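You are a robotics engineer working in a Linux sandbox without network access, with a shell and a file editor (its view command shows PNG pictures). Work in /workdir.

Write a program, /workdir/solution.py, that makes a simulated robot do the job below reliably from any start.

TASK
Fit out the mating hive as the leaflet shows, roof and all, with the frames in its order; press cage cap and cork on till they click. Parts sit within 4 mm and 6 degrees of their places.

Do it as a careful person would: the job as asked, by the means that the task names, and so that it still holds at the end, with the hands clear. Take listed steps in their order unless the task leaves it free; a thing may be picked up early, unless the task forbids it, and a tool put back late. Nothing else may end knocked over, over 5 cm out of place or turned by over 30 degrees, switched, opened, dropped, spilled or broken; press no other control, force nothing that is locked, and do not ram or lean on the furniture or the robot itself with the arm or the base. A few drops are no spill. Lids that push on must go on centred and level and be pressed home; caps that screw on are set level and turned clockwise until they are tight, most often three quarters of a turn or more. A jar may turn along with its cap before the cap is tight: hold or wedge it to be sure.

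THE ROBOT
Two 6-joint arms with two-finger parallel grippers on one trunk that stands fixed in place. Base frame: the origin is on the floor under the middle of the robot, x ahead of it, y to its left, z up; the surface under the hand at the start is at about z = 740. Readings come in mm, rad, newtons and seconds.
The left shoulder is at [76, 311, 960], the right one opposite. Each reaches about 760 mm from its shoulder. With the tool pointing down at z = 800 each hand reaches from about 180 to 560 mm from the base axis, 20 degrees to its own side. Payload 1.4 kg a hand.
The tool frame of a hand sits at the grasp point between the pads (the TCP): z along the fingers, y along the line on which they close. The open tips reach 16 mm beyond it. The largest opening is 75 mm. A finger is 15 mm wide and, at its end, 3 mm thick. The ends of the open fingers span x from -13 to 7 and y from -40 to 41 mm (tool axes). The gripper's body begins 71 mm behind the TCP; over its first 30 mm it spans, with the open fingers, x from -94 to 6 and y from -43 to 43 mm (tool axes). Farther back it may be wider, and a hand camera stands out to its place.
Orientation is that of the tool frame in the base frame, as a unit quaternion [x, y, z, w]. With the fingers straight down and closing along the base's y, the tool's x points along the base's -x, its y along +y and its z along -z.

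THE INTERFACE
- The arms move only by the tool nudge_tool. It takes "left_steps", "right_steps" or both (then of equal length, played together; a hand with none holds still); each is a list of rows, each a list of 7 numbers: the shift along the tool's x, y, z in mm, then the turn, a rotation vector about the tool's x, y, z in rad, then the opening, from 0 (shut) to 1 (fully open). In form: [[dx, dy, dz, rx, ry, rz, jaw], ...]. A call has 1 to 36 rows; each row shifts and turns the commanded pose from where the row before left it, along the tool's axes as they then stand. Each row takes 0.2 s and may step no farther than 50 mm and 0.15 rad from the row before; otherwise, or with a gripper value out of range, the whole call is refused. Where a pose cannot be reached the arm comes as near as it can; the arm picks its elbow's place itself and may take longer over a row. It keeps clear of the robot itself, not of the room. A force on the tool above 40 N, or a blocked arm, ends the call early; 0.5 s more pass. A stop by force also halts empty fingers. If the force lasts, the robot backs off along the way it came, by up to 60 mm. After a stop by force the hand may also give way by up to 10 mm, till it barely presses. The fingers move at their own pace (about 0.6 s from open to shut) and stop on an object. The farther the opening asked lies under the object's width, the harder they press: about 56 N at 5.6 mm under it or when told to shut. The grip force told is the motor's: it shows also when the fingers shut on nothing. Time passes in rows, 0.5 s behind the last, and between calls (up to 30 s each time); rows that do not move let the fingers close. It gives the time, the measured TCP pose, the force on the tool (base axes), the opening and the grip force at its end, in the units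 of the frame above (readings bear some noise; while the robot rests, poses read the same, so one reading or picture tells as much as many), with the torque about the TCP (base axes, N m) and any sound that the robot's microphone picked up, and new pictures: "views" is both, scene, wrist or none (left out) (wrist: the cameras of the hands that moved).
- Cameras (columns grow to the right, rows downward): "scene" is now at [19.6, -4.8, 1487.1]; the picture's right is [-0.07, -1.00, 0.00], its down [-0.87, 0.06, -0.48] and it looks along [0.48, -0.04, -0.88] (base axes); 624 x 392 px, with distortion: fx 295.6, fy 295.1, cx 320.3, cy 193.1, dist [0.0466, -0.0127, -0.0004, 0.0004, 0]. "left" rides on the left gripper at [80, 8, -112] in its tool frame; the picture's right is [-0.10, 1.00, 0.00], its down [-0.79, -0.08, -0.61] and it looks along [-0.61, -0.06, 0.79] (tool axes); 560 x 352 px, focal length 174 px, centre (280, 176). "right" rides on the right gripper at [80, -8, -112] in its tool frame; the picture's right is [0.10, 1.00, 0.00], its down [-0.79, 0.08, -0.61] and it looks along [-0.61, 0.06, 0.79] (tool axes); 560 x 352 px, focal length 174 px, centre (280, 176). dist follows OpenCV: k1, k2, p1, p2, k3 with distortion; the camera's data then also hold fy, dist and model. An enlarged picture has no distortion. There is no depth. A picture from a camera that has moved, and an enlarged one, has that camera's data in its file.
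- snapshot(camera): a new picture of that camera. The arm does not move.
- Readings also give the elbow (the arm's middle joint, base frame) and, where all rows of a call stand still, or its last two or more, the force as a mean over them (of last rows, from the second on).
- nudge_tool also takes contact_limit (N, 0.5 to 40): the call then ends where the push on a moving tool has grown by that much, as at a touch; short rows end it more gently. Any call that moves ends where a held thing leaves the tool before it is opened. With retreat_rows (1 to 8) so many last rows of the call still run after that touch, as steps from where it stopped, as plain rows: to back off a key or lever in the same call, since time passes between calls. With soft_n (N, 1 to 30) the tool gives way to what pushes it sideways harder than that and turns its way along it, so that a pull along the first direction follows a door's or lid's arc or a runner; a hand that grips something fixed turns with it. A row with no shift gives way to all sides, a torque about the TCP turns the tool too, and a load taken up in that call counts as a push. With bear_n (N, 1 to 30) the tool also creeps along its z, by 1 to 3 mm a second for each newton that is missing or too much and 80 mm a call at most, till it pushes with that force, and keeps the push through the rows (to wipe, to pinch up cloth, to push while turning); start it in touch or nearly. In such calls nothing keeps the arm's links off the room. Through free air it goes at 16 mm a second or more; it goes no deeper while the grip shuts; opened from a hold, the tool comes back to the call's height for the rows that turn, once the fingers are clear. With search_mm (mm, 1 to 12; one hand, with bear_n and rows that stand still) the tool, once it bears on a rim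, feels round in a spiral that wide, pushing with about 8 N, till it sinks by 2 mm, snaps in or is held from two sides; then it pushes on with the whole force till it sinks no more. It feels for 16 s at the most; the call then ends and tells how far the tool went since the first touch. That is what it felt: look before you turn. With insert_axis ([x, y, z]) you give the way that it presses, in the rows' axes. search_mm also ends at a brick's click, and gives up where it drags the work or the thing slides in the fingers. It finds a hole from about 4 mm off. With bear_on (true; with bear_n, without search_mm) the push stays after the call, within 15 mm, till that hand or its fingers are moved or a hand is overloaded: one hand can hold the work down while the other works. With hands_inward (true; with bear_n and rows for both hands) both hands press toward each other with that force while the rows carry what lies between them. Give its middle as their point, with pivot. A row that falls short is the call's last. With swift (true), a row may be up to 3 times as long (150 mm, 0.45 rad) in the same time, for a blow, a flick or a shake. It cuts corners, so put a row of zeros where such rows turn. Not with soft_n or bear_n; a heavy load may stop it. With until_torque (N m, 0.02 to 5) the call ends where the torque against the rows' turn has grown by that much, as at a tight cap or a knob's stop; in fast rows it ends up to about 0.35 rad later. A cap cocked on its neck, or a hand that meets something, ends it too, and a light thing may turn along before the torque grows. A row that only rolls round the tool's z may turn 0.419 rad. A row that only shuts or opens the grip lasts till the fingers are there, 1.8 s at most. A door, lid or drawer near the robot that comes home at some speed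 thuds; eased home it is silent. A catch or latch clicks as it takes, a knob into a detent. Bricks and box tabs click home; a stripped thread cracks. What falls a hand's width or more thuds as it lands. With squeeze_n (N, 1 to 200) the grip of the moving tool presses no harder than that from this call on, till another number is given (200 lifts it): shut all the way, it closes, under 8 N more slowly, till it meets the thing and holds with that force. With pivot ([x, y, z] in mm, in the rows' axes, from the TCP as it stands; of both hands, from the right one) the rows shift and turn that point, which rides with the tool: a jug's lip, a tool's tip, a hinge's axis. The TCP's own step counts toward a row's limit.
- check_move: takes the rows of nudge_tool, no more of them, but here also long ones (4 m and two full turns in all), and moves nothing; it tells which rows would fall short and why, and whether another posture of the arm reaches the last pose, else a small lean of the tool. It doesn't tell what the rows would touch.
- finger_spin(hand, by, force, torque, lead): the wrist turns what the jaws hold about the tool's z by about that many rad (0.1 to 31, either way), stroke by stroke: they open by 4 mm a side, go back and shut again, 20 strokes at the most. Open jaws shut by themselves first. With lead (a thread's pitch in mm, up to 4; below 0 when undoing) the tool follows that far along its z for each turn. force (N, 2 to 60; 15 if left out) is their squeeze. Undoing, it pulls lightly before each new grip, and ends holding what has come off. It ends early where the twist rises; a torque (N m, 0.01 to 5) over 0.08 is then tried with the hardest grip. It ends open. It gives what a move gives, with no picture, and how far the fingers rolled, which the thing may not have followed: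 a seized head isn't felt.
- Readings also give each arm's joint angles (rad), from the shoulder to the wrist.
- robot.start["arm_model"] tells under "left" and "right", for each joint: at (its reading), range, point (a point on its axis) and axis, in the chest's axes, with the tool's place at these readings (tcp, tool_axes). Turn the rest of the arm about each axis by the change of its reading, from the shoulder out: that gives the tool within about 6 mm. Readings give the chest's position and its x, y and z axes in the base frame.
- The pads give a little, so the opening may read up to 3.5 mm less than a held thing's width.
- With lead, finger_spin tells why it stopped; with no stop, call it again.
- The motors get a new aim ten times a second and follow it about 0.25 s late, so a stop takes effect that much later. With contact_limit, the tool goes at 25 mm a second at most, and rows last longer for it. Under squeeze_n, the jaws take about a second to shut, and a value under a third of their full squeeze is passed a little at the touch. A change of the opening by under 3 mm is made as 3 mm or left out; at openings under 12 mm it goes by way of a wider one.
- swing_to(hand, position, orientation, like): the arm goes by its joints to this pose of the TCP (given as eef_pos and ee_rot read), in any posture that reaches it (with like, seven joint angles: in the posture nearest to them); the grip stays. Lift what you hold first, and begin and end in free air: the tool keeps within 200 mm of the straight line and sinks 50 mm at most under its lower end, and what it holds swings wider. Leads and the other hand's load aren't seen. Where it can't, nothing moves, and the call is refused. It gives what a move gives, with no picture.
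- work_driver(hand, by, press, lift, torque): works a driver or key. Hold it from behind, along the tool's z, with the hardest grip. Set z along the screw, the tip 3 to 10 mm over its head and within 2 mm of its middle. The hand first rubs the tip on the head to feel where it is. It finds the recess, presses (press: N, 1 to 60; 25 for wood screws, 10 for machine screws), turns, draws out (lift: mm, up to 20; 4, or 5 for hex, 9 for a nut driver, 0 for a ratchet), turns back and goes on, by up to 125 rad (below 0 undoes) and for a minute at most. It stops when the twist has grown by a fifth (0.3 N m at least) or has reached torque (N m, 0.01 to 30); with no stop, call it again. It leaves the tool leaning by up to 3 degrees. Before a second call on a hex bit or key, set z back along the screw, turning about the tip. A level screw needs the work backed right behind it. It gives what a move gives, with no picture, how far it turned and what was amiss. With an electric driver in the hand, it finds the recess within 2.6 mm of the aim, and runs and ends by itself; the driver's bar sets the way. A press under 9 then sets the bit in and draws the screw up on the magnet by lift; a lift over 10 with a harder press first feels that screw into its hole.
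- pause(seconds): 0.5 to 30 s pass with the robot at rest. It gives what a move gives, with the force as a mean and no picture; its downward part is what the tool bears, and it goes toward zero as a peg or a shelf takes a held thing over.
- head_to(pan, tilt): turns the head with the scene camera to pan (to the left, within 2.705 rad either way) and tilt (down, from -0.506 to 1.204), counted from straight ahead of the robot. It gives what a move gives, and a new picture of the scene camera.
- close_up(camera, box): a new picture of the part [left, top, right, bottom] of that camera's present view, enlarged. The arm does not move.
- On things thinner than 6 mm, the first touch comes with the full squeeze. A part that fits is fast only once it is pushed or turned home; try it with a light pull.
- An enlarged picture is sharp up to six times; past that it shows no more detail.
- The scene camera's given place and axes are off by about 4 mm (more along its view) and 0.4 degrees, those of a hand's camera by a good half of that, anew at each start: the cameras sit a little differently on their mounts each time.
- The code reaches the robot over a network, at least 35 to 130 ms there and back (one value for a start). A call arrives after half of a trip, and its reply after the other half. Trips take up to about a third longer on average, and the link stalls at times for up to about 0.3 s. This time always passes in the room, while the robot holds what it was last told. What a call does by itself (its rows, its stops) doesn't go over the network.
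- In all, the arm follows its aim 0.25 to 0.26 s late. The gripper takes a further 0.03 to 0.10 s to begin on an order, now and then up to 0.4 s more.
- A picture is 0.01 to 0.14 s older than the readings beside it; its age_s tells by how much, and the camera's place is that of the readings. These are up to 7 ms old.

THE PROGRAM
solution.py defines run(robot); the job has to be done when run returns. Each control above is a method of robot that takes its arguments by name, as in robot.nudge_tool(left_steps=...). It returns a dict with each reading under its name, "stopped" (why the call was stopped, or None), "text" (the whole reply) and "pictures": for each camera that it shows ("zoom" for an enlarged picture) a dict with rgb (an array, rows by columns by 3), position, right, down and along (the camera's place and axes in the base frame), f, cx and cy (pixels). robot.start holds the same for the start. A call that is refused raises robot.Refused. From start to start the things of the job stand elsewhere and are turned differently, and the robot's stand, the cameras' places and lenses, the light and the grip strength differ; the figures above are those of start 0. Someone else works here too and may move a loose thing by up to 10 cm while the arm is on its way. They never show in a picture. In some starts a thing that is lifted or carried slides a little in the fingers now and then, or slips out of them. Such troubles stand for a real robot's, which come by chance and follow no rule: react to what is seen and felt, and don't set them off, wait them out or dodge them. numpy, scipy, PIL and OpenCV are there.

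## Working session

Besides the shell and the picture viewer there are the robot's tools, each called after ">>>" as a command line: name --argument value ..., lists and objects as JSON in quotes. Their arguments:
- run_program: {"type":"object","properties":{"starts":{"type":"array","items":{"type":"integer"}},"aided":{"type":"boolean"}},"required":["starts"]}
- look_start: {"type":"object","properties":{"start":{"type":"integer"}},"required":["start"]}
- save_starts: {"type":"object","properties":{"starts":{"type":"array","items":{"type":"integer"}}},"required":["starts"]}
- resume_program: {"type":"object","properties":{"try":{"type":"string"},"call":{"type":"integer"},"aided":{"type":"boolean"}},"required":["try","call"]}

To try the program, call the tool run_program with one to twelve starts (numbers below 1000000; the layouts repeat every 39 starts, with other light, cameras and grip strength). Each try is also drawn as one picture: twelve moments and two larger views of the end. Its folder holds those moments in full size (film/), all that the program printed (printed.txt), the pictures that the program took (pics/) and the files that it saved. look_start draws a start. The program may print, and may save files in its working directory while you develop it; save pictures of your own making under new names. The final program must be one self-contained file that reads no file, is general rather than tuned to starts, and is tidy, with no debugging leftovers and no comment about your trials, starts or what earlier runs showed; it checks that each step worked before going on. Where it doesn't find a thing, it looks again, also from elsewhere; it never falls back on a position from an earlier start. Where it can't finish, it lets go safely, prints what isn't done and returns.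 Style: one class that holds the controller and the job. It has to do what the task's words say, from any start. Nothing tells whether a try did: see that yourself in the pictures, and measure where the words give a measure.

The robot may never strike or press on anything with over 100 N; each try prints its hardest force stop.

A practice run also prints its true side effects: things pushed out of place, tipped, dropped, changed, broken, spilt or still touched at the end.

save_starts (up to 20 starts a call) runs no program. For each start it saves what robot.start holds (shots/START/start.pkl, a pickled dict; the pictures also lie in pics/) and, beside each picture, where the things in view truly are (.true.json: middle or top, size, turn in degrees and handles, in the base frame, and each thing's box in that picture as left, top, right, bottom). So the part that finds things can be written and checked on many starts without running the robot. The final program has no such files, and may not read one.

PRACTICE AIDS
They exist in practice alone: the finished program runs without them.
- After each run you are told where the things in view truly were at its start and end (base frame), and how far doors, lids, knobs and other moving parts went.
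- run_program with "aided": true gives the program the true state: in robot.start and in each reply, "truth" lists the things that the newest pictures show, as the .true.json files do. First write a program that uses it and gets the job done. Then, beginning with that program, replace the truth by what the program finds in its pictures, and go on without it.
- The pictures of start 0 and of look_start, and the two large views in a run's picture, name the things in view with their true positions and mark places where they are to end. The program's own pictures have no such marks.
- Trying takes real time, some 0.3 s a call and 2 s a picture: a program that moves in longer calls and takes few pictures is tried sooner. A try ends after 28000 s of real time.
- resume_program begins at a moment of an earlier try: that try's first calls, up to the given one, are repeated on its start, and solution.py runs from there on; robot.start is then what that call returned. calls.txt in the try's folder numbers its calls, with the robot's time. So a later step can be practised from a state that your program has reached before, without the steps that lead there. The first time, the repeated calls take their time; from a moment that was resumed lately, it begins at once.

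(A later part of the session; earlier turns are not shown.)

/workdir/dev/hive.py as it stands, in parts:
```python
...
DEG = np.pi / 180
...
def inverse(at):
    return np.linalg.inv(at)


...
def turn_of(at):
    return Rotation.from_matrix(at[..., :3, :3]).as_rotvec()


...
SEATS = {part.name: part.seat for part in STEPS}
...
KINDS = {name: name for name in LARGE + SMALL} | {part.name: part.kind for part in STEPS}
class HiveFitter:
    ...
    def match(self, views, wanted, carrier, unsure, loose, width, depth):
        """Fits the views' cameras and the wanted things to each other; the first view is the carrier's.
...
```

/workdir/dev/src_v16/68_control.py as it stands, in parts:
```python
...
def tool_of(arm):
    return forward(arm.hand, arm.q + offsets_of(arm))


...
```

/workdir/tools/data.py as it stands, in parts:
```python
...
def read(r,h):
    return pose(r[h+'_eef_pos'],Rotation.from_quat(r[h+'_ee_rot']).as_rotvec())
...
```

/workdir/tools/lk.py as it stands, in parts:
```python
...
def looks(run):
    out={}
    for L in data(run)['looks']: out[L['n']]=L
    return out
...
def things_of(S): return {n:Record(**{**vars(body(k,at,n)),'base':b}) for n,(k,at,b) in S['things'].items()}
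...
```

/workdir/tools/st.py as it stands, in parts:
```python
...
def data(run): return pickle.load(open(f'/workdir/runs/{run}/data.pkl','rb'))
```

```bash
cd /workdir/tools; export OMP_NUM_THREADS=1; awk -F'|' '$1>=480 && $1<=530' ../runs/038_start241/log.txt | cut -c1-200; awk -F'|' '$1>=1385 && $1<=1402' ../runs/038_start245/log.txt | cut -c1-200; sed -n '/^def comb_frame/,/^SYMM/p' ../src/30_shapes.py | head -28; grep -h "feed" ../runs/038_*/log.txt | wc -l
```

```text
481|801   settle 3.1>0.6/3
482|802   opening 18.6
486|810   look l [1.2 -0.2 -1.7] grip[-1 0 0 0 0 0] 0.57 st0.43 honey 0.47 rel[-1.6 0.9 -0.6] tilt 2/2 TRUE[23.4 -6.2 145.4] y0 ; box 0.66 err[-2.6 -2.9 0.5]
491|816   settle 9.0>1.4/3
493|816   look l [-0.7 0.3 -0.6] grip[0 -1 0 0 0 0] 0.59 st0.44 honey 0.48 rel[-0.1 1.6 2.1] tilt 1/1 TRUE[26.1 -3.3 137.4] y0 ; box 0.66 err[-2.6 -2.9 0.5]
496|820   settle 2.7>0.7/3
498|820   look l [-0.5 -0.7 -0.2] grip[0 1 0 0 0 0] 0.60 st0.44 honey 0.48 rel[-0.5 0.9 0.5] tilt 1/0 TRUE[26.8 0.2 138.4] y0 ; box 0.66 err[-2.6 -2.6 0.5]
503|828   feed 37.8 [23.9 -25.2 37.5 -5.2 -5 -0.1] [7 -10 4]
510|837   settle 35.1>2.7/5
512|837   look l [-0.3 0.6 0] grip[0 0 0 0 0 0] 0.52 st0.45 honey 0.19 rel[-1.1 23.1 -5.5] tilt 28/2 TRUE[26.5 -26 143.4] y0 ; box 0.63 err[-2.7 -2.6 0.5]
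517|843   settle 2.3>2.7/5
519|843   look l [0.4 0 -0.5] grip[0 0 0 0 0 0] 0.52 st0.44 honey 0.22 rel[-0.9 22.8 -6.6] tilt 28/1 TRUE[25.1 -26 143.4] y0 ; box 0.65 err[-2.9 -2.6 0.5]
524|849   settle 2.8>2.5/5
526|849   look l [-0.2 0.1 -1] grip[0 0 0 0 0 0] 0.52 st0.44 honey 0.19 rel[-1.2 21.8 -6.5] tilt 28/1 TRUE[25.8 -25.3 143.4] y1 ; box 0.65 err[-2.8 -2.7 0.5]
1386|2285   opening 34.2
1387|2286   show
1390|2290   look r [-4.4 -5.7 4.5] grip[2 -1 -4 2 -1 0] 0.64 st0.57 cork 0.45 rel[1.1 0 0.6] tilt 23/22 TRUE[137.7 45 276.5] y128 ; crown 0.62 rel[-0.2 -0.4 -0.5] TRUE[-0.3 0 135.5] y0
1393|2293   look r [-0.4 0.9 -0.7] grip[0 -1 0 -2 0 0] 0.63 st0.03 cork 0.48 rel[0.6 -1.7 1.3] tilt 2/2 TRUE[69.3 35.5 174.5] y95 ; crown 0.62 rel[0 -0.2 -0.5] TRUE[-0.3 0 135.5] y0
1396|2298   settle 3.9>1.3/1
1398|2298   look r [-0.4 0.4 0.7] grip[0 1 0 1 0 0] 0.58 st0.04 cork 0.55 rel[-0.3 -1.1 1.5] tilt 4/1 TRUE[72.6 39.7 147.5] y94 ; crown 0.55 rel[0.1 -0.1 -0.5] TRUE[-0.3 0 135.5] y0
1399|2300   settle 1.6>0.9/1
1401|2300   look r [-0.2 1.1 -0.1] grip[0 0 0 0 0 0] 0.58 st0.05 cork 0.55 rel[0.9 -1.4 2.3] tilt 3/0 TRUE[70.9 38.7 145.5] y95 ; crown 0.54 rel[0.2 0 -0.5] TRUE[-0.3 0 135.5] y0
1402|2301   settle 2.4>0.8/1
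def comb_frame(label):
    return (block(9.5, 73, (84, 94), "wood") + block(9.5, 53, (0, 8), "wood") + block(7, 53, (8, 84), "comb")
            + pair(9.5, (53, 59), (0, 84), "wood", Y) + block(9, 34.5, (94, 94.1), label))


def shape(pieces):
    corners = np.concatenate([p.corners for p in pieces])
    low, high = corners.min(0), corners.max(0)
    centroid = np.average([p.middle for p in pieces], 0, [p.half.prod() for p in pieces])
    return Record(pieces=pieces, edges=np.concatenate([p.edges for p in pieces]), centroid=centroid,
                  hull=corners[ConvexHull(corners).vertices], middle=(low + high) / 2, half=(high - low) / 2,
                  middles=np.array([p.middle for p in pieces]), halves=np.array([p.half for p in pieces]),
                  round=np.array([p.round for p in pieces]))


TEETH = [(x - 5.5, x + 5.5) for x in -97.7 + 35.1 * np.arange(5)] + [(101, 104.6)]
CAGE_SLOT, CORK_HOLE, PLY = (-27.8, -38.0), (74.0, 38.2), 6.0

SHAPES = {name: shape(pieces) for name, pieces in {
    "box": (block(119, 80, (16, 28), "yellow") + block(46, 80, (0, 6), "oak")
            + pair((46, 119), 80, (0, 16), "yellow", X) + pair((104.6, 119), 80, (28, 135), "yellow", X)
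            + pair(104.6, (74.5, 80), (121, 135), "yellow", Y) + block(104.6, (65.5, 80), (28, 121), "yellow")
            + block(104.6, (-80, -65.5), (39, 121), "yellow") + pair((30, 104.6), (-80, -65.5), (28, 39), "yellow", X)
            + pair((34, 48), (-89, -86.5), (19, 62.5), "oak", X) + pair((41.4, 48), (-86.5, -80), (19, 62.5), "oak", X)
            + [tooth for xs in TEETH for tooth in pair(xs, (65.8, 74.5), (121, 129), "steel", Y)]),
    "guard": (block(40, (-4, 0), (0, 56), "steel") + block(6, (-26, -4), (38, 56), "steel")
              + [piece([(x + 4.2 * np.cos(a), y, 8 + 4.2 * np.sin(a)) for a in np.arange(0.5, 8) * np.pi / 4
                        for y in (-4.1, 0.1)], "black") for x in range(-24, 25, 12)]),
721
```

```bash
cd /workdir/tools; export OMP_NUM_THREADS=1; cat > g15.py <<'EOF'
"where the foot of a frame is, by the joints, after each call of its first feed"
from rp import *
import re
for run in sys.argv[1:]:
    LL=looks(run); G={l[0]:l for l in data(run)['log']}; lines=open(f'/workdir/runs/{run}/log.txt').read().split('\n'); ns=sorted(LL)
    for line in lines:
        m=re.match(r'(\d+)\|\d+\s+feed (\S+)',line)
        if not m: continue
        n=int(m[1]); k=max(k for k in ns if k<n); L=LL[k]; A=L['hand'] and L['post']['arms'][L['hand']]
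        if not A or not A['held'] or not('frame' in A['held'] or A['held']=='feeder') or L['unsure']!='box': continue
        T=things_of(L['post']); seat=T['box'].at@SEATS[A['held']]; arm=Record(**{**A,'held':None})
        if (inverse(seat)@T[A['held']].at)[2,3]<80: continue
        out=[]
        for c in range(k,n+1):
            arm.q=G[c][2][L['hand']][1]; r=inverse(seat)@tool_of(arm)@arm.grip; out.append('%+.0f,%+.0f,%.0f'%(r[0,3],r[1,3],r[2,3]+37))
        print(run[-3:],A['held'][:5],L['hand'][0],m[2],' '.join(out))
EOF
python3 g15.py 038_start241 038_start242 038_start243 038_start244 038_start236 038_start237 | cut -c1-170; sed -n '/^def correction/,/^def rows_through/p;/^def aims_for/,/^def /p' ../src/68_control.py
```

```text
241 found l 1.2 +1,+0,142 -0,+0,141 +2,-3,132 +1,-0,132 +1,+1,131 +1,-1,56 -0,+3,57
241 brood l -2.0 -0,+1,141 -1,-1,134 -0,-0,135 -1,-1,134 +0,+4,133 -3,-1,56 -2,-1,52
241 secon l -3.2 -0,-1,141 -0,-1,139 +1,-2,133 +1,-1,131 -0,+0,131 -1,-1,59 -1,-0,53
241 honey l 37.8 +0,-0,139 +1,-0,138 +0,-1,134 +0,-2,128 +0,-2,128 -1,+34,92
241 honey l 29.1 -0,-2,138 +1,-2,138 +0,-2,138 +0,-3,138 +0,-3,138 +0,-3,138 -0,-3,136 +1,-4,129 -0,-5,129 -0,-5,129 +0,+25,86
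241 honey l 30.8 -1,+1,139 -1,+1,139 +0,+1,139 -0,+1,139 +0,+1,139 -0,+1,139 -0,+1,137 -1,+0,134 -1,+0,132 -1,-2,120 +4,+24,87
241 honey l 28.9 -1,-2,139 -1,+0,138 -2,-1,135 -2,-3,123 -1,-3,124 +1,+22,83
241 honey l -3.4 -0,+1,141 -0,+1,140 -0,-0,130 -0,-0,130 -1,-6,115 +1,-6,49 -0,-4,50
241 feede l -0.2 -0,+0,143 +1,+0,140 +0,-0,138 +0,-1,132 +0,+0,132 +1,-4,59 -0,-2,54
242 found l 0.7 -0,-0,141 -1,-1,139 -1,-1,139 -0,-0,131 +0,-0,129 -0,+0,60 +0,-1,54
242 brood l -0.7 +0,-1,139 +0,-1,139 -2,-7,124 -1,-4,127 +0,-2,127 -2,-9,50 -1,-3,51
242 secon r -2.9 +1,+0,140 -0,+0,139 +2,-2,133 -1,+1,134 +3,-0,126 +1,-1,58 +1,-2,52
242 honey r -2.7 +0,-1,140 +1,-1,138 +1,-1,135 -0,-0,132 +0,-1,128 +1,-1,59 +2,-2,54
242 feede r 0.7 -1,-1,138 -1,-1,136 -1,-1,134 +1,-2,125 -1,-1,125 -0,-2,58 -2,+1,56
243 found l -1.6 -0,-0,138 +0,-2,136 +1,-1,130 -1,-1,131 -1,+1,126 -0,+0,60 +0,-0,57
243 brood l -0.6 -0,+0,142 -1,-1,141 -1,-0,139 +1,-1,129 -0,-0,131 +2,-3,57 +0,-0,54
243 secon l -4.9 +1,-0,141 +1,-2,139 +2,-4,131 -0,+0,131 -1,+2,132 +1,-7,55 +2,-5,55
243 honey l 2.3 -1,-0,140 -1,+1,140 -2,-1,134 -1,-1,131 +2,-7,116 +0,-3,57 -3,+4,59
243 feede l -0.6 -1,-1,140 -0,-1,139 +1,-4,132 +0,-2,132 +0,-1,128 +1,-4,57 -0,-1,56
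244 found l -1.7 +0,+1,141 +0,+2,141 +1,+2,138 -0,+1,132 -0,-3,126 +3,-3,57 +0,-5,50
244 brood r -0.1 +0,-0,140 +0,-1,139 +2,-1,130 +1,-0,131 -1,+0,132 +1,-1,55 -1,-1,55
244 secon r 0.8 -0,+0,141 -1,+1,139 -1,-0,137 +0,+0,132 +0,-0,129 -2,-1,59 +1,+0,56
244 honey r -0.7 -0,-1,143 -1,-0,141 +0,-3,133 +2,-1,133 -2,-1,132 +1,-3,57 -2,-2,56
244 feede r -3.2 +1,-0,139 +0,+0,136 +1,-1,132 +5,-2,125 +1,-1,126 +4,-1,57 +1,+0,52
236 found l -1.7 +0,-1,140 +0,-1,136 +1,-1,130 +0,-1,131 +0,-1,129 +1,-1,59 -0,+1,54
236 brood l -0.8 +1,+0,141 -0,+0,141 +1,-1,138 -0,-1,129 -0,+1,130 +1,-3,55 +1,-1,52
236 secon l -2.4 +1,+1,141 +1,-1,134 +0,+0,134 +1,+1,131 +0,+0,128 -1,-4,51 -1,-1,51
236 honey r -1.1 +1,+0,140 -0,+1,140 +0,+1,134 +1,+1,131 +1,-0,129 -1,-2,57 +2,-2,55
236 feede r -3.0 -0,-0,140 +0,+0,138 -1,+0,134 -0,+0,132 +0,-1,126 +2,-2,55 +1,-1,54
237 found l 2.0 +1,-0,139 +1,-0,137 +2,-1,135 +2,-1,132 +1,+0,125 +1,+0,58 +2,+0,57
237 brood l 0.8 -0,-1,140 -0,-1,137 -0,-0,133 -1,+0,128 +0,-2,128 +2,+0,59 +1,-2,56
237 secon l -0.4 -1,-0,139 -1,-1,136 -2,+0,132 -2,+0,129 -2,+1,125 +0,+1,57 +1,+1,55
237 honey l -0.3 -0,-1,140 +0,-0,139 -2,-0,134 +0,-2,133 -0,-1,126 -0,+0,58 +0,-0,55
237 feede l -0.9 +0,+1,138 +1,+1,139 -1,+2,128 -1,+2,129 -4,+4,120 -3,+2,56 -2,+0,54
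def aims_for(arm, path):
    """Aims that run ahead of a path by as much as friction holds the joints back; and how each joint ends."""
    reached, senses = arm.q, [np.zeros(6)]
    for q in path:
        moved = np.abs(q - reached) > 0.0014
        senses.append(np.where(moved, np.sign(q - reached), senses[-1]))
        reached = np.where(moved, q, reached)
    senses = np.array(senses[1:] + senses[-1:])
    leads = np.where(senses == 0, 0.6 * (arm.aim - arm.q - arm.sag), senses * arm.slack)
    leads[0] *= 0.75
    return np.r_[[arm.q], path] + arm.sag + leads, senses[-1]


def give(hand, q, wrench):
def correction(arm, goal, point, weights):
    """The weighted miss of a point on the tool, and the turns and the aim that mend it with the joints that suit best."""
    at = tool_of(arm)
    miss = weights @ np.r_[carry(goal, point) - carry(at, point), turn_of(goal @ inverse(at))]
    rates = weights @ point_rates(arm.hand, arm.q + offsets_of(arm), carry(at, point))
    chosen = rates * JOINT_CHOICES[:, None]
    turns = np.linalg.solve(np.swapaxes(chosen, 1, 2) @ chosen + 60 * np.eye(6), (miss @ chosen)[..., None])[..., 0]
    senses, lead = np.sign(turns), (arm.aim - arm.q - arm.sag).clip(-MOST_LEAD, MOST_LEAD)
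    leads = np.where(senses == 0, 0.6 * lead, np.where(lead * senses > 0.6 * arm.slack, lead, 0.7 * senses * arm.slack))
    aims = arm.q + turns + arm.sag + leads
    possible = turns + (within_limits(aims) - aims) * JOINT_CHOICES
    left = ((miss - possible @ rates.T) ** 2).sum(1) + 0.5 * JOINT_CHOICES @ ((rates * arm.jump) ** 2).sum(0)
    best = 1 + left[1:].argmin()
    return Record(miss=np.linalg.norm(miss), turns=turns[best], aim=aims[best])


def miss_weights(axis, along, radius):
    """Weights for a miss: less along an axis than across it, and a turn counts by how far it moves a radius."""
    weights = np.diag([1.0, 1, 1, radius, radius, radius])
    weights[:3, :3] -= (1 - along) * np.outer(axis, axis)
    return weights
```

```bash
cd /workdir/tools; export OMP_NUM_THREADS=1; cat > g16.py <<'EOF'
from rp import *
E={}
for run in sorted(os.path.basename(d) for d in glob.glob('/workdir/runs/03[678]_*')):
    if not os.path.exists(f'/workdir/runs/{run}/data.pkl'): continue
    for n,L in looks(run).items():
        A=L['hand'] and L['post']['arms'][L['hand']]
        if not A or not A['held'] or L['unsure'] not in('box','crown board','cage','feeder'): continue
        E.setdefault(KINDS[A['held']],[]).append((np.linalg.norm(turn_of(A['grip']@A['origin'].tool))/DEG,run[:3]+run[9:],n))
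for k,v in E.items():
    a=np.array([x[0] for x in v]); worst={}
    for x in sorted(v): worst[x[1]]=x
    print(k,len(a),np.percentile(a,[50,95,99]).round(1),[(round(x[0]),x[1],x[2]) for x in sorted(worst.values())[-5:]])
EOF
timeout 500 python3 g16.py; sed -n '/^def postures_for/,/^def /p' ../src/68_control.py; grep -n "ROUGHLY\b.*=\|EXACTLY.*=" ../src/68_control.py; awk -F'|' '$1>=530 && $1<=680' ../runs/038_start241/log.txt | grep -v "settle\|look" | cut -c1-170
```

```text
landing board 131 [1.  1.7 2.1] [(2, '038238', 336), (2, '038234', 343), (2, '037228', 202), (2, '037211', 540), (2, '036186', 204)]
guard 141 [1.  2.6 3.3] [(3, '036188', 239), (3, '038241', 304), (3, '037228', 366), (3, '036192', 442), (4, '037196', 1129)]
foundation frame 165 [0.8 2.1 3.4] [(2, '038245', 581), (2, '038237', 347), (2, '036186', 357), (3, '038243', 359), (4, '037204', 347)]
brood frame 333 [ 0.8  3.1 33.6] [(3, '036186', 415), (3, '038242', 659), (5, '036185', 453), (17, '036192', 628), (39, '037233', 949)]
honey frame 179 [ 0.6  5.3 38. ] [(2, '038235', 1896), (3, '036188', 510), (3, '037211', 922), (5, '038240', 1066), (38, '036183', 609)]
feeder 187 [0.7 1.7 3.3] [(2, '037200', 780), (2, '038240', 1170), (3, '038245', 934), (3, '037233', 1073), (4, '036183', 697)]
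float 315 [1.2 4.3 8.9] [(5, '038234', 935), (5, '036190', 1097), (7, '038235', 843), (10, '036192', 1329), (26, '038238', 779)]
crown board 127 [0.4 0.9 0.9] [(1, '037204', 685), (1, '036189', 806), (1, '038234', 1017), (1, '037228', 915), (1, '036186', 752)]
cage 203 [1.  7.1 8.1] [(2, '038242', 1063), (2, '038240', 1397), (3, '038235', 2382), (8, '037228', 1000), (8, '036189', 1507)]
cork 115 [1.5 6.9 7.9] [(6, '037228', 1211), (7, '038243', 883), (8, '038239', 1095), (8, '038240', 1492), (8, '037200', 1186)]
cap 118 [0.9 4.7 8.6] [(3, '038243', 930), (5, '036185', 864), (8, '037228', 1271), (9, '038237', 858), (10, '038235', 2517)]
roof 137 [1.2 5.4 6.5] [(4, '037211', 1632), (4, '037200', 1343), (5, '037222', 1114), (6, '038238', 1132), (7, '038240', 1761)]
def postures_for(arm, tools, leeway):
    """Postures that bring the TCP within a leeway of some poses, turned as near to them as the joints allow."""
    reached = tools
    for _ in range(5):
        reached = np.concatenate([reached[..., :3], tools[..., 3:]], -1)
        postures = within_limits(solve(arm.hand, reached)[0] - offsets_of(arm), 0.035) + offsets_of(arm)
        reached = forward(arm.hand, postures)
    misses = inverse(tools) @ reached
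    if (np.linalg.norm(misses[:, :3, 3], axis=1).max() > leeway
            or np.linalg.norm(turn_of(misses), axis=1).max() > 0.2 + leeway / 160):
        raise RuntimeError(f"the {arm.hand} arm doesn't reach")
    return postures


def rows_through(poses, jaw):
9:EXACTLY, ROUGHLY = 8, 25  # how far the tool may fall short of a pose at the edge of its reach
536|862   feed 29.1 [17.4 -18.4 30.2 -3.9 -3.5 -0.3] [0 -1 7]
568|896   feed 30.8 [14.8 -19.2 30.6 -3.4 -3.1 -0.1] [6 -5 12]
584|914   feed 28.9 [15.5 -17.3 29.4 -3 -3.1 0.1] [6 -6 12]
584|914 TROUBLE the honey frame doesn't go in
595|934   feed 39.0 [31.9 -3 39 -0.4 -5.9 0.2] [0 0 19]
604|947   feed 38.4 [32.2 -4.8 38.9 -0.4 -5.7 0.3] [0 -1 21]
616|964   feed 48.4 [34.6 -10.5 49.1 -0.7 -7 -1.5] [-5 2 25]
622|968   refind honey frame 0.08 [0 0 0 0 0 0] err[22.1 1.8 -52] tilt 30/0
627|981 SURVEY
634|981   seek ?honey fra 0.25 err[-12.3 9.8 -35.2] tilt 30/79
637|994   seek ?honey fra 0.20 err[5.9 -15.2 18.2] tilt 30/166
640|1023   seek ?honey fra 0.38 err[3.3 -0.1 -4.3] tilt 30/29
643|1056   seek ?honey fra 0.27 err[-5.3 -2.2 -8] tilt 30/151
646|1092   seek ?honey fra 0.40 err[0.1 -2.1 -1] tilt 30/30
649|1130   seek ?honey fra 0.14 err[19.1 9.6 -52] tilt 30/0
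653|1167   seek ?honey fra 0.39 err[-20.4 5.4 -16.3] tilt 30/119
657|1198   seek ?honey fra 0.11 err[-18.8 -8.9 21.7] tilt 30/180
661|1229   seek ?honey fra 0.13 err[-48 158.2 -52] tilt 30/0
665|1254   seek honey fra 0.36 err[2.4 -0.6 -3.2] tilt 30/30
665|1254 PINCH honey frame left cost 9.3 open [45 28] tool [0 -28 95] z [1 0 -10] at [456 194 846]
674|1296   opening 18.6
```

```bash
cd /workdir && cmp solution.py dev/solution_v16_clean.py && echo same && wc -l solution.py && ls src dev/src_v16 && diff -r src dev/src_v16
```

```text
same
3115 solution.py
dev/src_v16:
10_geometry.py
20_arm.py
30_shapes.py
35_steps.py
40_fit.py
50_find.py
60_plan.py
62_slide.py
68_control.py
70_robot.py
72_look.py
73_survey.py
75_handle.py
77_slide.py
78_job.py
79_run.py

src:
10_geometry.py
20_arm.py
30_shapes.py
35_steps.py
40_fit.py
50_find.py
60_plan.py
62_slide.py
68_control.py
70_robot.py
72_look.py
73_survey.py
75_handle.py
77_slide.py
78_job.py
79_run.py
diff -r src/62_slide.py dev/src_v16/62_slide.py
111,112c111,112
< def strokes_of(kind, up, rounds):
<     """Strokes for a thing that rests with one of its directions pointing up; more rounds give a wider choice."""
---
> def strokes_of(kind, up):
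>     """Strokes for a thing that rests with one of its directions pointing up."""
115,116c115
<     batches = [random_strokes(thing, batch % 16 < 6, dice) for batch in range(16 * rounds)]
<     columns = [np.concatenate(column) for column in zip(*batches)]
---
>     columns = [np.concatenate(column) for column in zip(*[random_strokes(thing, batch < 6, dice) for batch in range(16)])]
152c151
< def choose_shoves(thing, priors, obstacles, ground, with_rake, rounds):
---
> def choose_shoves(thing, priors, obstacles, ground, with_rake):
157c156
<     strokes, grasps = strokes_of(thing.kind, tuple(thing.at[2, :3].round(2)), rounds), grasps_of(thing.kind)
---
>     strokes, grasps = strokes_of(thing.kind, tuple(thing.at[2, :3].round(2))), grasps_of(thing.kind)
diff -r src/70_robot.py dev/src_v16/70_robot.py
10,11c10
< SLIPS = np.r_[pose(list(product((-16, -8, 0, 8, 16), [0], (-6, 3, 12)))),  # how a load may have slid between the pads
<               spin(Y, np.array([-45, -30, -15, 15, 30, 45]) * DEG)]
---
> SLIPS = pose(list(product((-16, -8, 0, 8, 16), [0], (-6, 3, 12))))  # how a load may have slid between the pads
diff -r src/78_job.py dev/src_v16/78_job.py
33,36c33
<         """Strokes that bring a thing to where a hand can take it, and then the moves to its goals; None if there are none.
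< 
<         Once a part has proved hard to get, a wider choice of strokes is gone through.
<         """
---
>         """Strokes that bring a thing to where a hand can take it, and then the moves to its goals; None if there are none."""
47d43
<         rounds = 5 if self.doubted else 1
49c45
<                   for chain in choose_shoves(thing, priors + grasps.costs, obstacles, self.ground, with_rake, rounds))
---
>                   for chain in choose_shoves(thing, priors + grasps.costs, obstacles, self.ground, with_rake))
```

```bash
cd /workdir && cat src/75_handle.py
```

```text
    # ------------------------------------------------------------ taking and putting

    def reach_in(self, arm, goal, weights):
        """Brings the open fingers straight to a pose, or back where they meet something; tells whether they got there."""
        self.settle(arm, goal @ BACKING[2], 8 * Z, weights, 1.6, 4)
        for back in (22, 11, 0):
            target = goal @ pose(-back * Z)
            self.glide(arm, [target], 6, no_loads)
            if (inverse(target) @ tool_of(arm))[2, 3] < -7:
                self.relax(arm)
                self.glide(arm, [tool_of(arm) @ pose((back - 26) * Z)], 6, no_loads)
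                return False
            if back > 20:
                self.settle(arm, target, 8 * Z, weights, 2, 2)
        return True

    def pinch(self, thing, move):
        """Brings the fingers round a thing and shuts them."""
        arm, self.at_hand = self.arms[move.hand], (grasps_of(thing.kind), move.tool)
        self.travel(arm, thing.at @ move.tool @ BACKING[-1], move.openings[0])
        self.sight(arm, thing)
        weights = miss_weights((thing.at @ move.tool)[:3, 2], 0.7, 25)
        self.glide(arm, [thing.at @ move.tool @ BACKING[2]])
        self.settle(arm, thing.at @ move.tool @ BACKING[2], 8 * Z, weights, 2.5, 2)
        for _ in range(3):
            self.sight(arm, thing, focus=around(thing.at @ move.tool, 45))
            goal = thing.at @ move.tool
            if self.reach_in(arm, roomiest(goal, arm.hand, arm.jaw, self.obstacles()), weights):
                break
        else:
            raise RuntimeError(f"the fingers meet something by the {thing.name}")
        self.settle(arm, goal, 8 * Z, weights, 1.6, 3)
        self.set_jaws(arm, 0)
        if abs(arm.opening - move.width + 1) > min(3.5, move.width / 2 + 0.5):
            raise RuntimeError(f"the {thing.name} isn't between the fingers")
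        return arm

    def take(self, thing, move):
        """Grasps a thing and lifts it clear."""
        arm = self.pinch(thing, move)
        off = inverse(tool_of(arm)) @ thing.at @ move.tool
        thing.base = None
        arm.held, arm.width, arm.origin, arm.way_out = thing, arm.opening, move, []
        arm.grip = arm.first_grip = pose(off[:3, 3] * [1, 0, 1], turn_of(off) * Y) @ inverse(move.tool)
        if len(move.leave) > 1:
            arm.sag = arm.sag + give(arm.hand, arm.q, wrench_at(middle_of(thing), WEIGHTS.get(thing.kind, 0) * Z))
            self.glide(arm, pose(move.leave[1:, :3, 3] - move.leave[0, :3, 3]) @ tool_of(arm))
        return arm

    def let_go(self, arm, opening):
        """Opens the fingers and draws them back."""
        self.relax(arm)
        arm.held = None
        self.set_jaws(arm, opening)
        arm.sag, arm.jump = np.zeros(6), JUMP
        back = tool_of(arm) @ BACKING
        balls = carry_balls(back, hand_balls(arm.hand, arm.opening))
        margins = np.min([gaps(balls, self.obstacles(), 2.0).min(1), off_robot(balls) - 8, over_table(balls)], axis=0)
        free = np.minimum.accumulate((solve(arm.hand, back)[1] > -0.03) & (margins > margins[0] - 3))
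        if free[1]:
            self.glide(arm, back[free][1:], leeway=ROUGHLY)

    def feed(self, arm, at, point, lag=5.5):
        """Brings the held thing to a pose, in short strides at first; gives how far a point of it has stayed behind."""
        goal, point = at @ inverse(arm.grip), carry(arm.grip, point)
        way = carry(goal, point) - carry(tool_of(arm), point)
        length, weights = np.linalg.norm(way), miss_weights(Z, 1, max(np.linalg.norm(arm.held.shape.half), 40))

        def behind(target):
            return (carry(target, point) - carry(tool_of(arm), point)) @ unit(way)

        for done in [*(done for done in (3, 6, 9, 12) if done < length - 2), length]:
            target = pose((done - length) * unit(way)) @ goal
            if behind(target) > 14:
                self.glide(arm, [pose(-4 * unit(way)) @ target], 8, no_loads)
            for _ in range(2 * int(behind(target) < 16)):
                self.nudge(arm, np.linspace(arm.aim, correction(arm, target, point, weights).aim, 3)[1:])
                if behind(target) < lag - 1.3:
                    break
            else:
                break
        return behind(goal)

    def press(self, arm, force, till_click):
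        """Pushes with the fingers, harder and harder up to a force; not if they slide on what they hold."""
        start, postures, height = arm.aim, arm.q + offsets_of(arm), tool_of(arm)[2, 3]
        for newtons in np.arange(np.linalg.norm(force), 0, -6)[::-1]:
            if till_click and (clicked(self.heard) or arm.held and height - tool_of(arm)[2, 3] > 6):
                break
            aim = start + give(arm.hand, postures, wrench_at(tool_of(arm)[:3, 3], newtons * unit(force)))
            try:
                self.nudge(arm, [(arm.aim + aim) / 2, aim, aim])
            except RuntimeError:
                break

    def note_click(self, part):
        """Tells whether a part that has to click home has just done so, and keeps that in mind."""
        heard = part.push == CLICKING_PUSH and clicked(self.heard)
        if heard:
            self.clicked.add(part.name)
        return heard

    def click_home(self, arm, part):
        """Presses on the top of a part that hasn't clicked yet, with the shut fingers."""
        if not self.note_click(part):
            self.set_jaws(arm, 0)
            tool, base = tool_of(arm), self.things[part.base]
            tip = np.array([np.clip(-45 * tool[2, 0], -4.5, 4.5), 0, 15.5])
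            for height in (25, 12, 9):
                top = carry(base.at @ part.seat, 2 * SHAPES[part.kind].middle)
                goal = pose(top + height * Z - carry(tool, tip)) @ tool
                self.glide(arm, [goal], 8)
                self.settle(arm, goal, tip, miss_weights(Z, 0.5, 10), 1.5, 3)
                if height > 10:
                    self.look(arm, unsure=base)
            self.glide(arm, [pose(-9 * Z) @ goal], 4, no_loads)
            self.press(arm, -36 * Z, True)
            self.note_click(part)
            self.relax(arm)
            self.glide(arm, [pose(30 * Z) @ goal], leeway=ROUGHLY)
        if not self.note_click(part):
            raise RuntimeError(f"the {part.name} doesn't click")

    def set_down(self, arm, way, opening):
        """Puts the held thing on the table, or back where it was."""
        thing = arm.held
        self.travel(arm, way[-1] @ inverse(arm.grip))
        for attempt in range(3):
            if attempt:
                self.relax(arm)
                self.glide(arm, [way[-1] @ inverse(arm.grip)], 8, no_loads, ROUGHLY)
            self.look(arm, with_head=bool(attempt))
            self.settle(arm, way[-1] @ inverse(arm.grip), carry(arm.grip, thing.shape.middle), miss_weights(Z, 0.3, 60), 2.5, 3)
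            if self.feed(arm, pose(-2.5 * Z) @ way[0], thing.shape.middle) < 11:
                break
        self.let_go(arm, opening)
        thing.at = pose((middle_of(thing) - carry(way[0], thing.shape.middle)) * [1, 1, 0]) @ way[0]
        self.sight(arm, thing)

    def line_up(self, arm, target, at, point, weights, within):
        """Looks and corrects till a point of the held thing stays where a pose in a target's axes wants it.

        Gives how well the last look bore the held thing out.
        """
        for turn in range(4):
            goal, tip = target.at @ at @ inverse(arm.grip), carry(arm.grip, point)
            if turn and correction(arm, goal, tip, weights).miss < 1.3 * within:
                break
            self.settle(arm, goal, tip, weights, within if turn else 2.5)
            if turn < 3:
                focus = np.r_[corners_of(arm.held), around(arm.held.at @ pose(point), 40)]
                shown = support(self.look(arm, focus, with_head=True, unsure=target), arm.held)
        return shown

    def foot_is_in(self, arm, base, at):
        """Looks whether the whole foot of the held thing is about where a pose in a base's axes wants it."""
        thing, foot = arm.held, arm.held.shape.hull[arm.held.shape.hull[:, 2] < 1]
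        self.look(arm, np.r_[corners_of(thing), around(thing.at, 40)], with_head=True, unsure=base)
        return np.linalg.norm(carry(thing.at, foot) - carry(base.at @ at, foot), axis=1).max() < 9.5

    def insert(self, arm, part, way, gates, engaged):
        """Brings the held part in along its way (in its base's axes); where it catches, it is drawn back and aimed anew."""
        thing, base, radius = arm.held, self.things[part.base], np.linalg.norm(arm.held.shape.half[:2])
        outward = base.at[:3, :3] @ part.outward
        sideways = unit(np.cross(base.at[:3, :3].T @ tool_of(arm)[:3, :3] @ CAMERA_SIGHT, part.outward))
        dithers = pose(DITHERS @ [np.cross(part.outward, sideways), sideways])
        weights, home = miss_weights(outward, 0.4, max(radius, 15)), np.allclose(way[0, :3, 3], part.seat[:3, 3], atol=1)
        self.heard, arm.way_out = "", base.at @ way
        for gate in sorted(gates, reverse=True):
            point, beyond = gates[gate], max([other for other in gates if other < gate], default=0)
            target = self.things[part.guide] if part.guide and beyond else base
            marks = way if target is base else inverse(SEATS[target.name]) @ way
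            for attempt, dither in enumerate(dithers):
                if attempt:
                    depth = (carry(target.at @ marks[gate], point) - carry(thing.at, point)) @ outward
                    self.relax(arm)
                    self.glide(arm, [pose(depth * outward) @ tool_of(arm)], 8, no_loads)
                elif engaged:
                    squared = base.at @ way[0]
                    squared[:3, 3] += carry(thing.at, point) - carry(squared, point)
                    self.glide(arm, [squared @ inverse(arm.grip)], 4, no_loads)
                elif gate == max(gates):
                    self.glide(arm, [target.at @ marks[gate] @ inverse(arm.grip)], 8, no_loads)
                if attempt or not engaged:
                    within = 1.5 if radius > 120 or beyond and not is_small(thing) else 1.0
                    if self.line_up(arm, target, dither @ marks[gate], point, weights, within) < 0.2 and gate < max(gates):
                        raise RuntimeError(f"the {thing.name} has turned in the fingers")
                    if gate > beyond + 1:
                        self.glide(arm, target.at @ dither @ marks[gate - 1:beyond:-1] @ inverse(arm.grip), 3, no_loads)
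                end = marks[beyond] if beyond else pose(-1.5 * part.outward) @ dither @ marks[0]
                fed = self.feed(arm, target.at @ end, point, part.lag) < max(part.lag, home * (not beyond) * part.depth / 4)
                if fed and (home or not part.leaning or self.foot_is_in(arm, base, way[0])):
                    break
            else:
                raise RuntimeError(f"the {thing.name} doesn't go in")
        if home:
            self.press(arm, -part.push * outward, part.push == CLICKING_PUSH)
            self.note_click(part)
        if part.centred:
            self.line_up(arm, base, way[0], 0 * Z, miss_weights(Z, 0, radius), 1.2)
```

```bash
cd /workdir && cat src/79_run.py
```

```text
    # ------------------------------------------------------------ getting out of trouble

    def way_down(self, arm):
        """The way back for a hand's load or, if that is no longer to be had, the handiest way to set it down."""
        def ease(way):
            postures, rooms = solve(arm.hand, way[[0, -1]] @ inverse(arm.grip))
            strain = np.abs(within_limits(postures - offsets_of(arm), 0.035) + offsets_of(arm) - postures).max()
            return min(100 * (rooms.min() - 2 * strain), self.clearance(arm, postures[1:])[0], 25)

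        if ease(arm.origin.leave) > 2:
            return arm.origin.leave
        return max([arm.origin.leave, *self.stops_for(arm.held, rests=4)], key=lambda way: ease(way) + 5 * way[0, 2, 2])

    def free_hand(self, arm):
        """Puts back what a hand still holds, or else opens it, and parks it."""
        if arm.parked:
            return
        self.relax(arm)
        if arm.held and arm.opening > max(arm.width - 4, 1.5) and len(arm.origin.leave) > 1:
            way, arm.way_out = arm.way_out, []
            if len(way):
                outer = way[np.linalg.norm((way - way[0])[:, :3, 3], axis=1) > np.linalg.norm((arm.held.at - way[0])[:3, 3])]
                self.glide(arm, np.r_[outer[:-1], way[-1:]] @ inverse(arm.grip), 8, no_loads, ROUGHLY)
            self.set_down(arm, self.way_down(arm), arm.origin.openings[0])
        else:
            if arm.held and len(arm.origin.leave) > 1:
                self.forget(arm.held)
            self.let_go(arm, max(arm.jaw, arm.opening + 10))
        self.park(arm)

    def persist(self, action):
        """Repeats an action till it tells that its aim is met, recovering from troubles; tells whether it was met."""
        troubles, shaken = 0, False
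        for _ in range(40):
            try:
                if shaken:
                    for arm in self.arms.values():
                        self.free_hand(arm)
                    self.survey()
                    self.look_over([part for part in STEPS for due in self.due()[:1] if part.name in (due.base, due.guide)])
                shaken, self.at_hand = False, None
                if action():
                    return True
            except TROUBLES as trouble:
                print(f"Trouble: {trouble}.")
                if self.at_hand:
                    shun(*self.at_hand)
                troubles, shaken, self.at_hand = troubles + 1, True, None
                if troubles > 7:
                    break
        return False

    def give_up(self):
        """Leaves both hands empty and clear, as far as that can be done."""
        for arm, _ in product(self.arms.values(), range(3)):
            try:
                self.free_hand(arm)
            except TROUBLES as trouble:
                print(f"Trouble: {trouble}.")

    def due(self):
        return [part for part in STEPS if part.name not in self.things or not self.things[part.name].base]

    def advance(self):
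        """Takes the next part a step toward its seat; tells whether it is there."""
        for part in self.due()[:1]:
            ready = {"float": self.provide, "crown board": self.fetch_shut_in}.get(part.name, lambda: True)
            return ready() and self.fit_part(part) and self.look_over(RECHECKS.get(part.name, []))
        return True

    def run(self):
        going = self.persist(self.survey) and self.persist(self.place_box)
        for _ in range(len(STEPS) + 8):
            self.persist(self.put_rack_back)
            going = going and self.persist(self.advance)
        self.give_up()
        if not self.rack_is_back():
            print("The rack isn't back in its place.")
        print("Not fitted: " + ", ".join(part.name for part in self.due()) + "." if self.due() else "The hive is fitted out.")


def run(robot):
    HiveFitter(robot).run()
```

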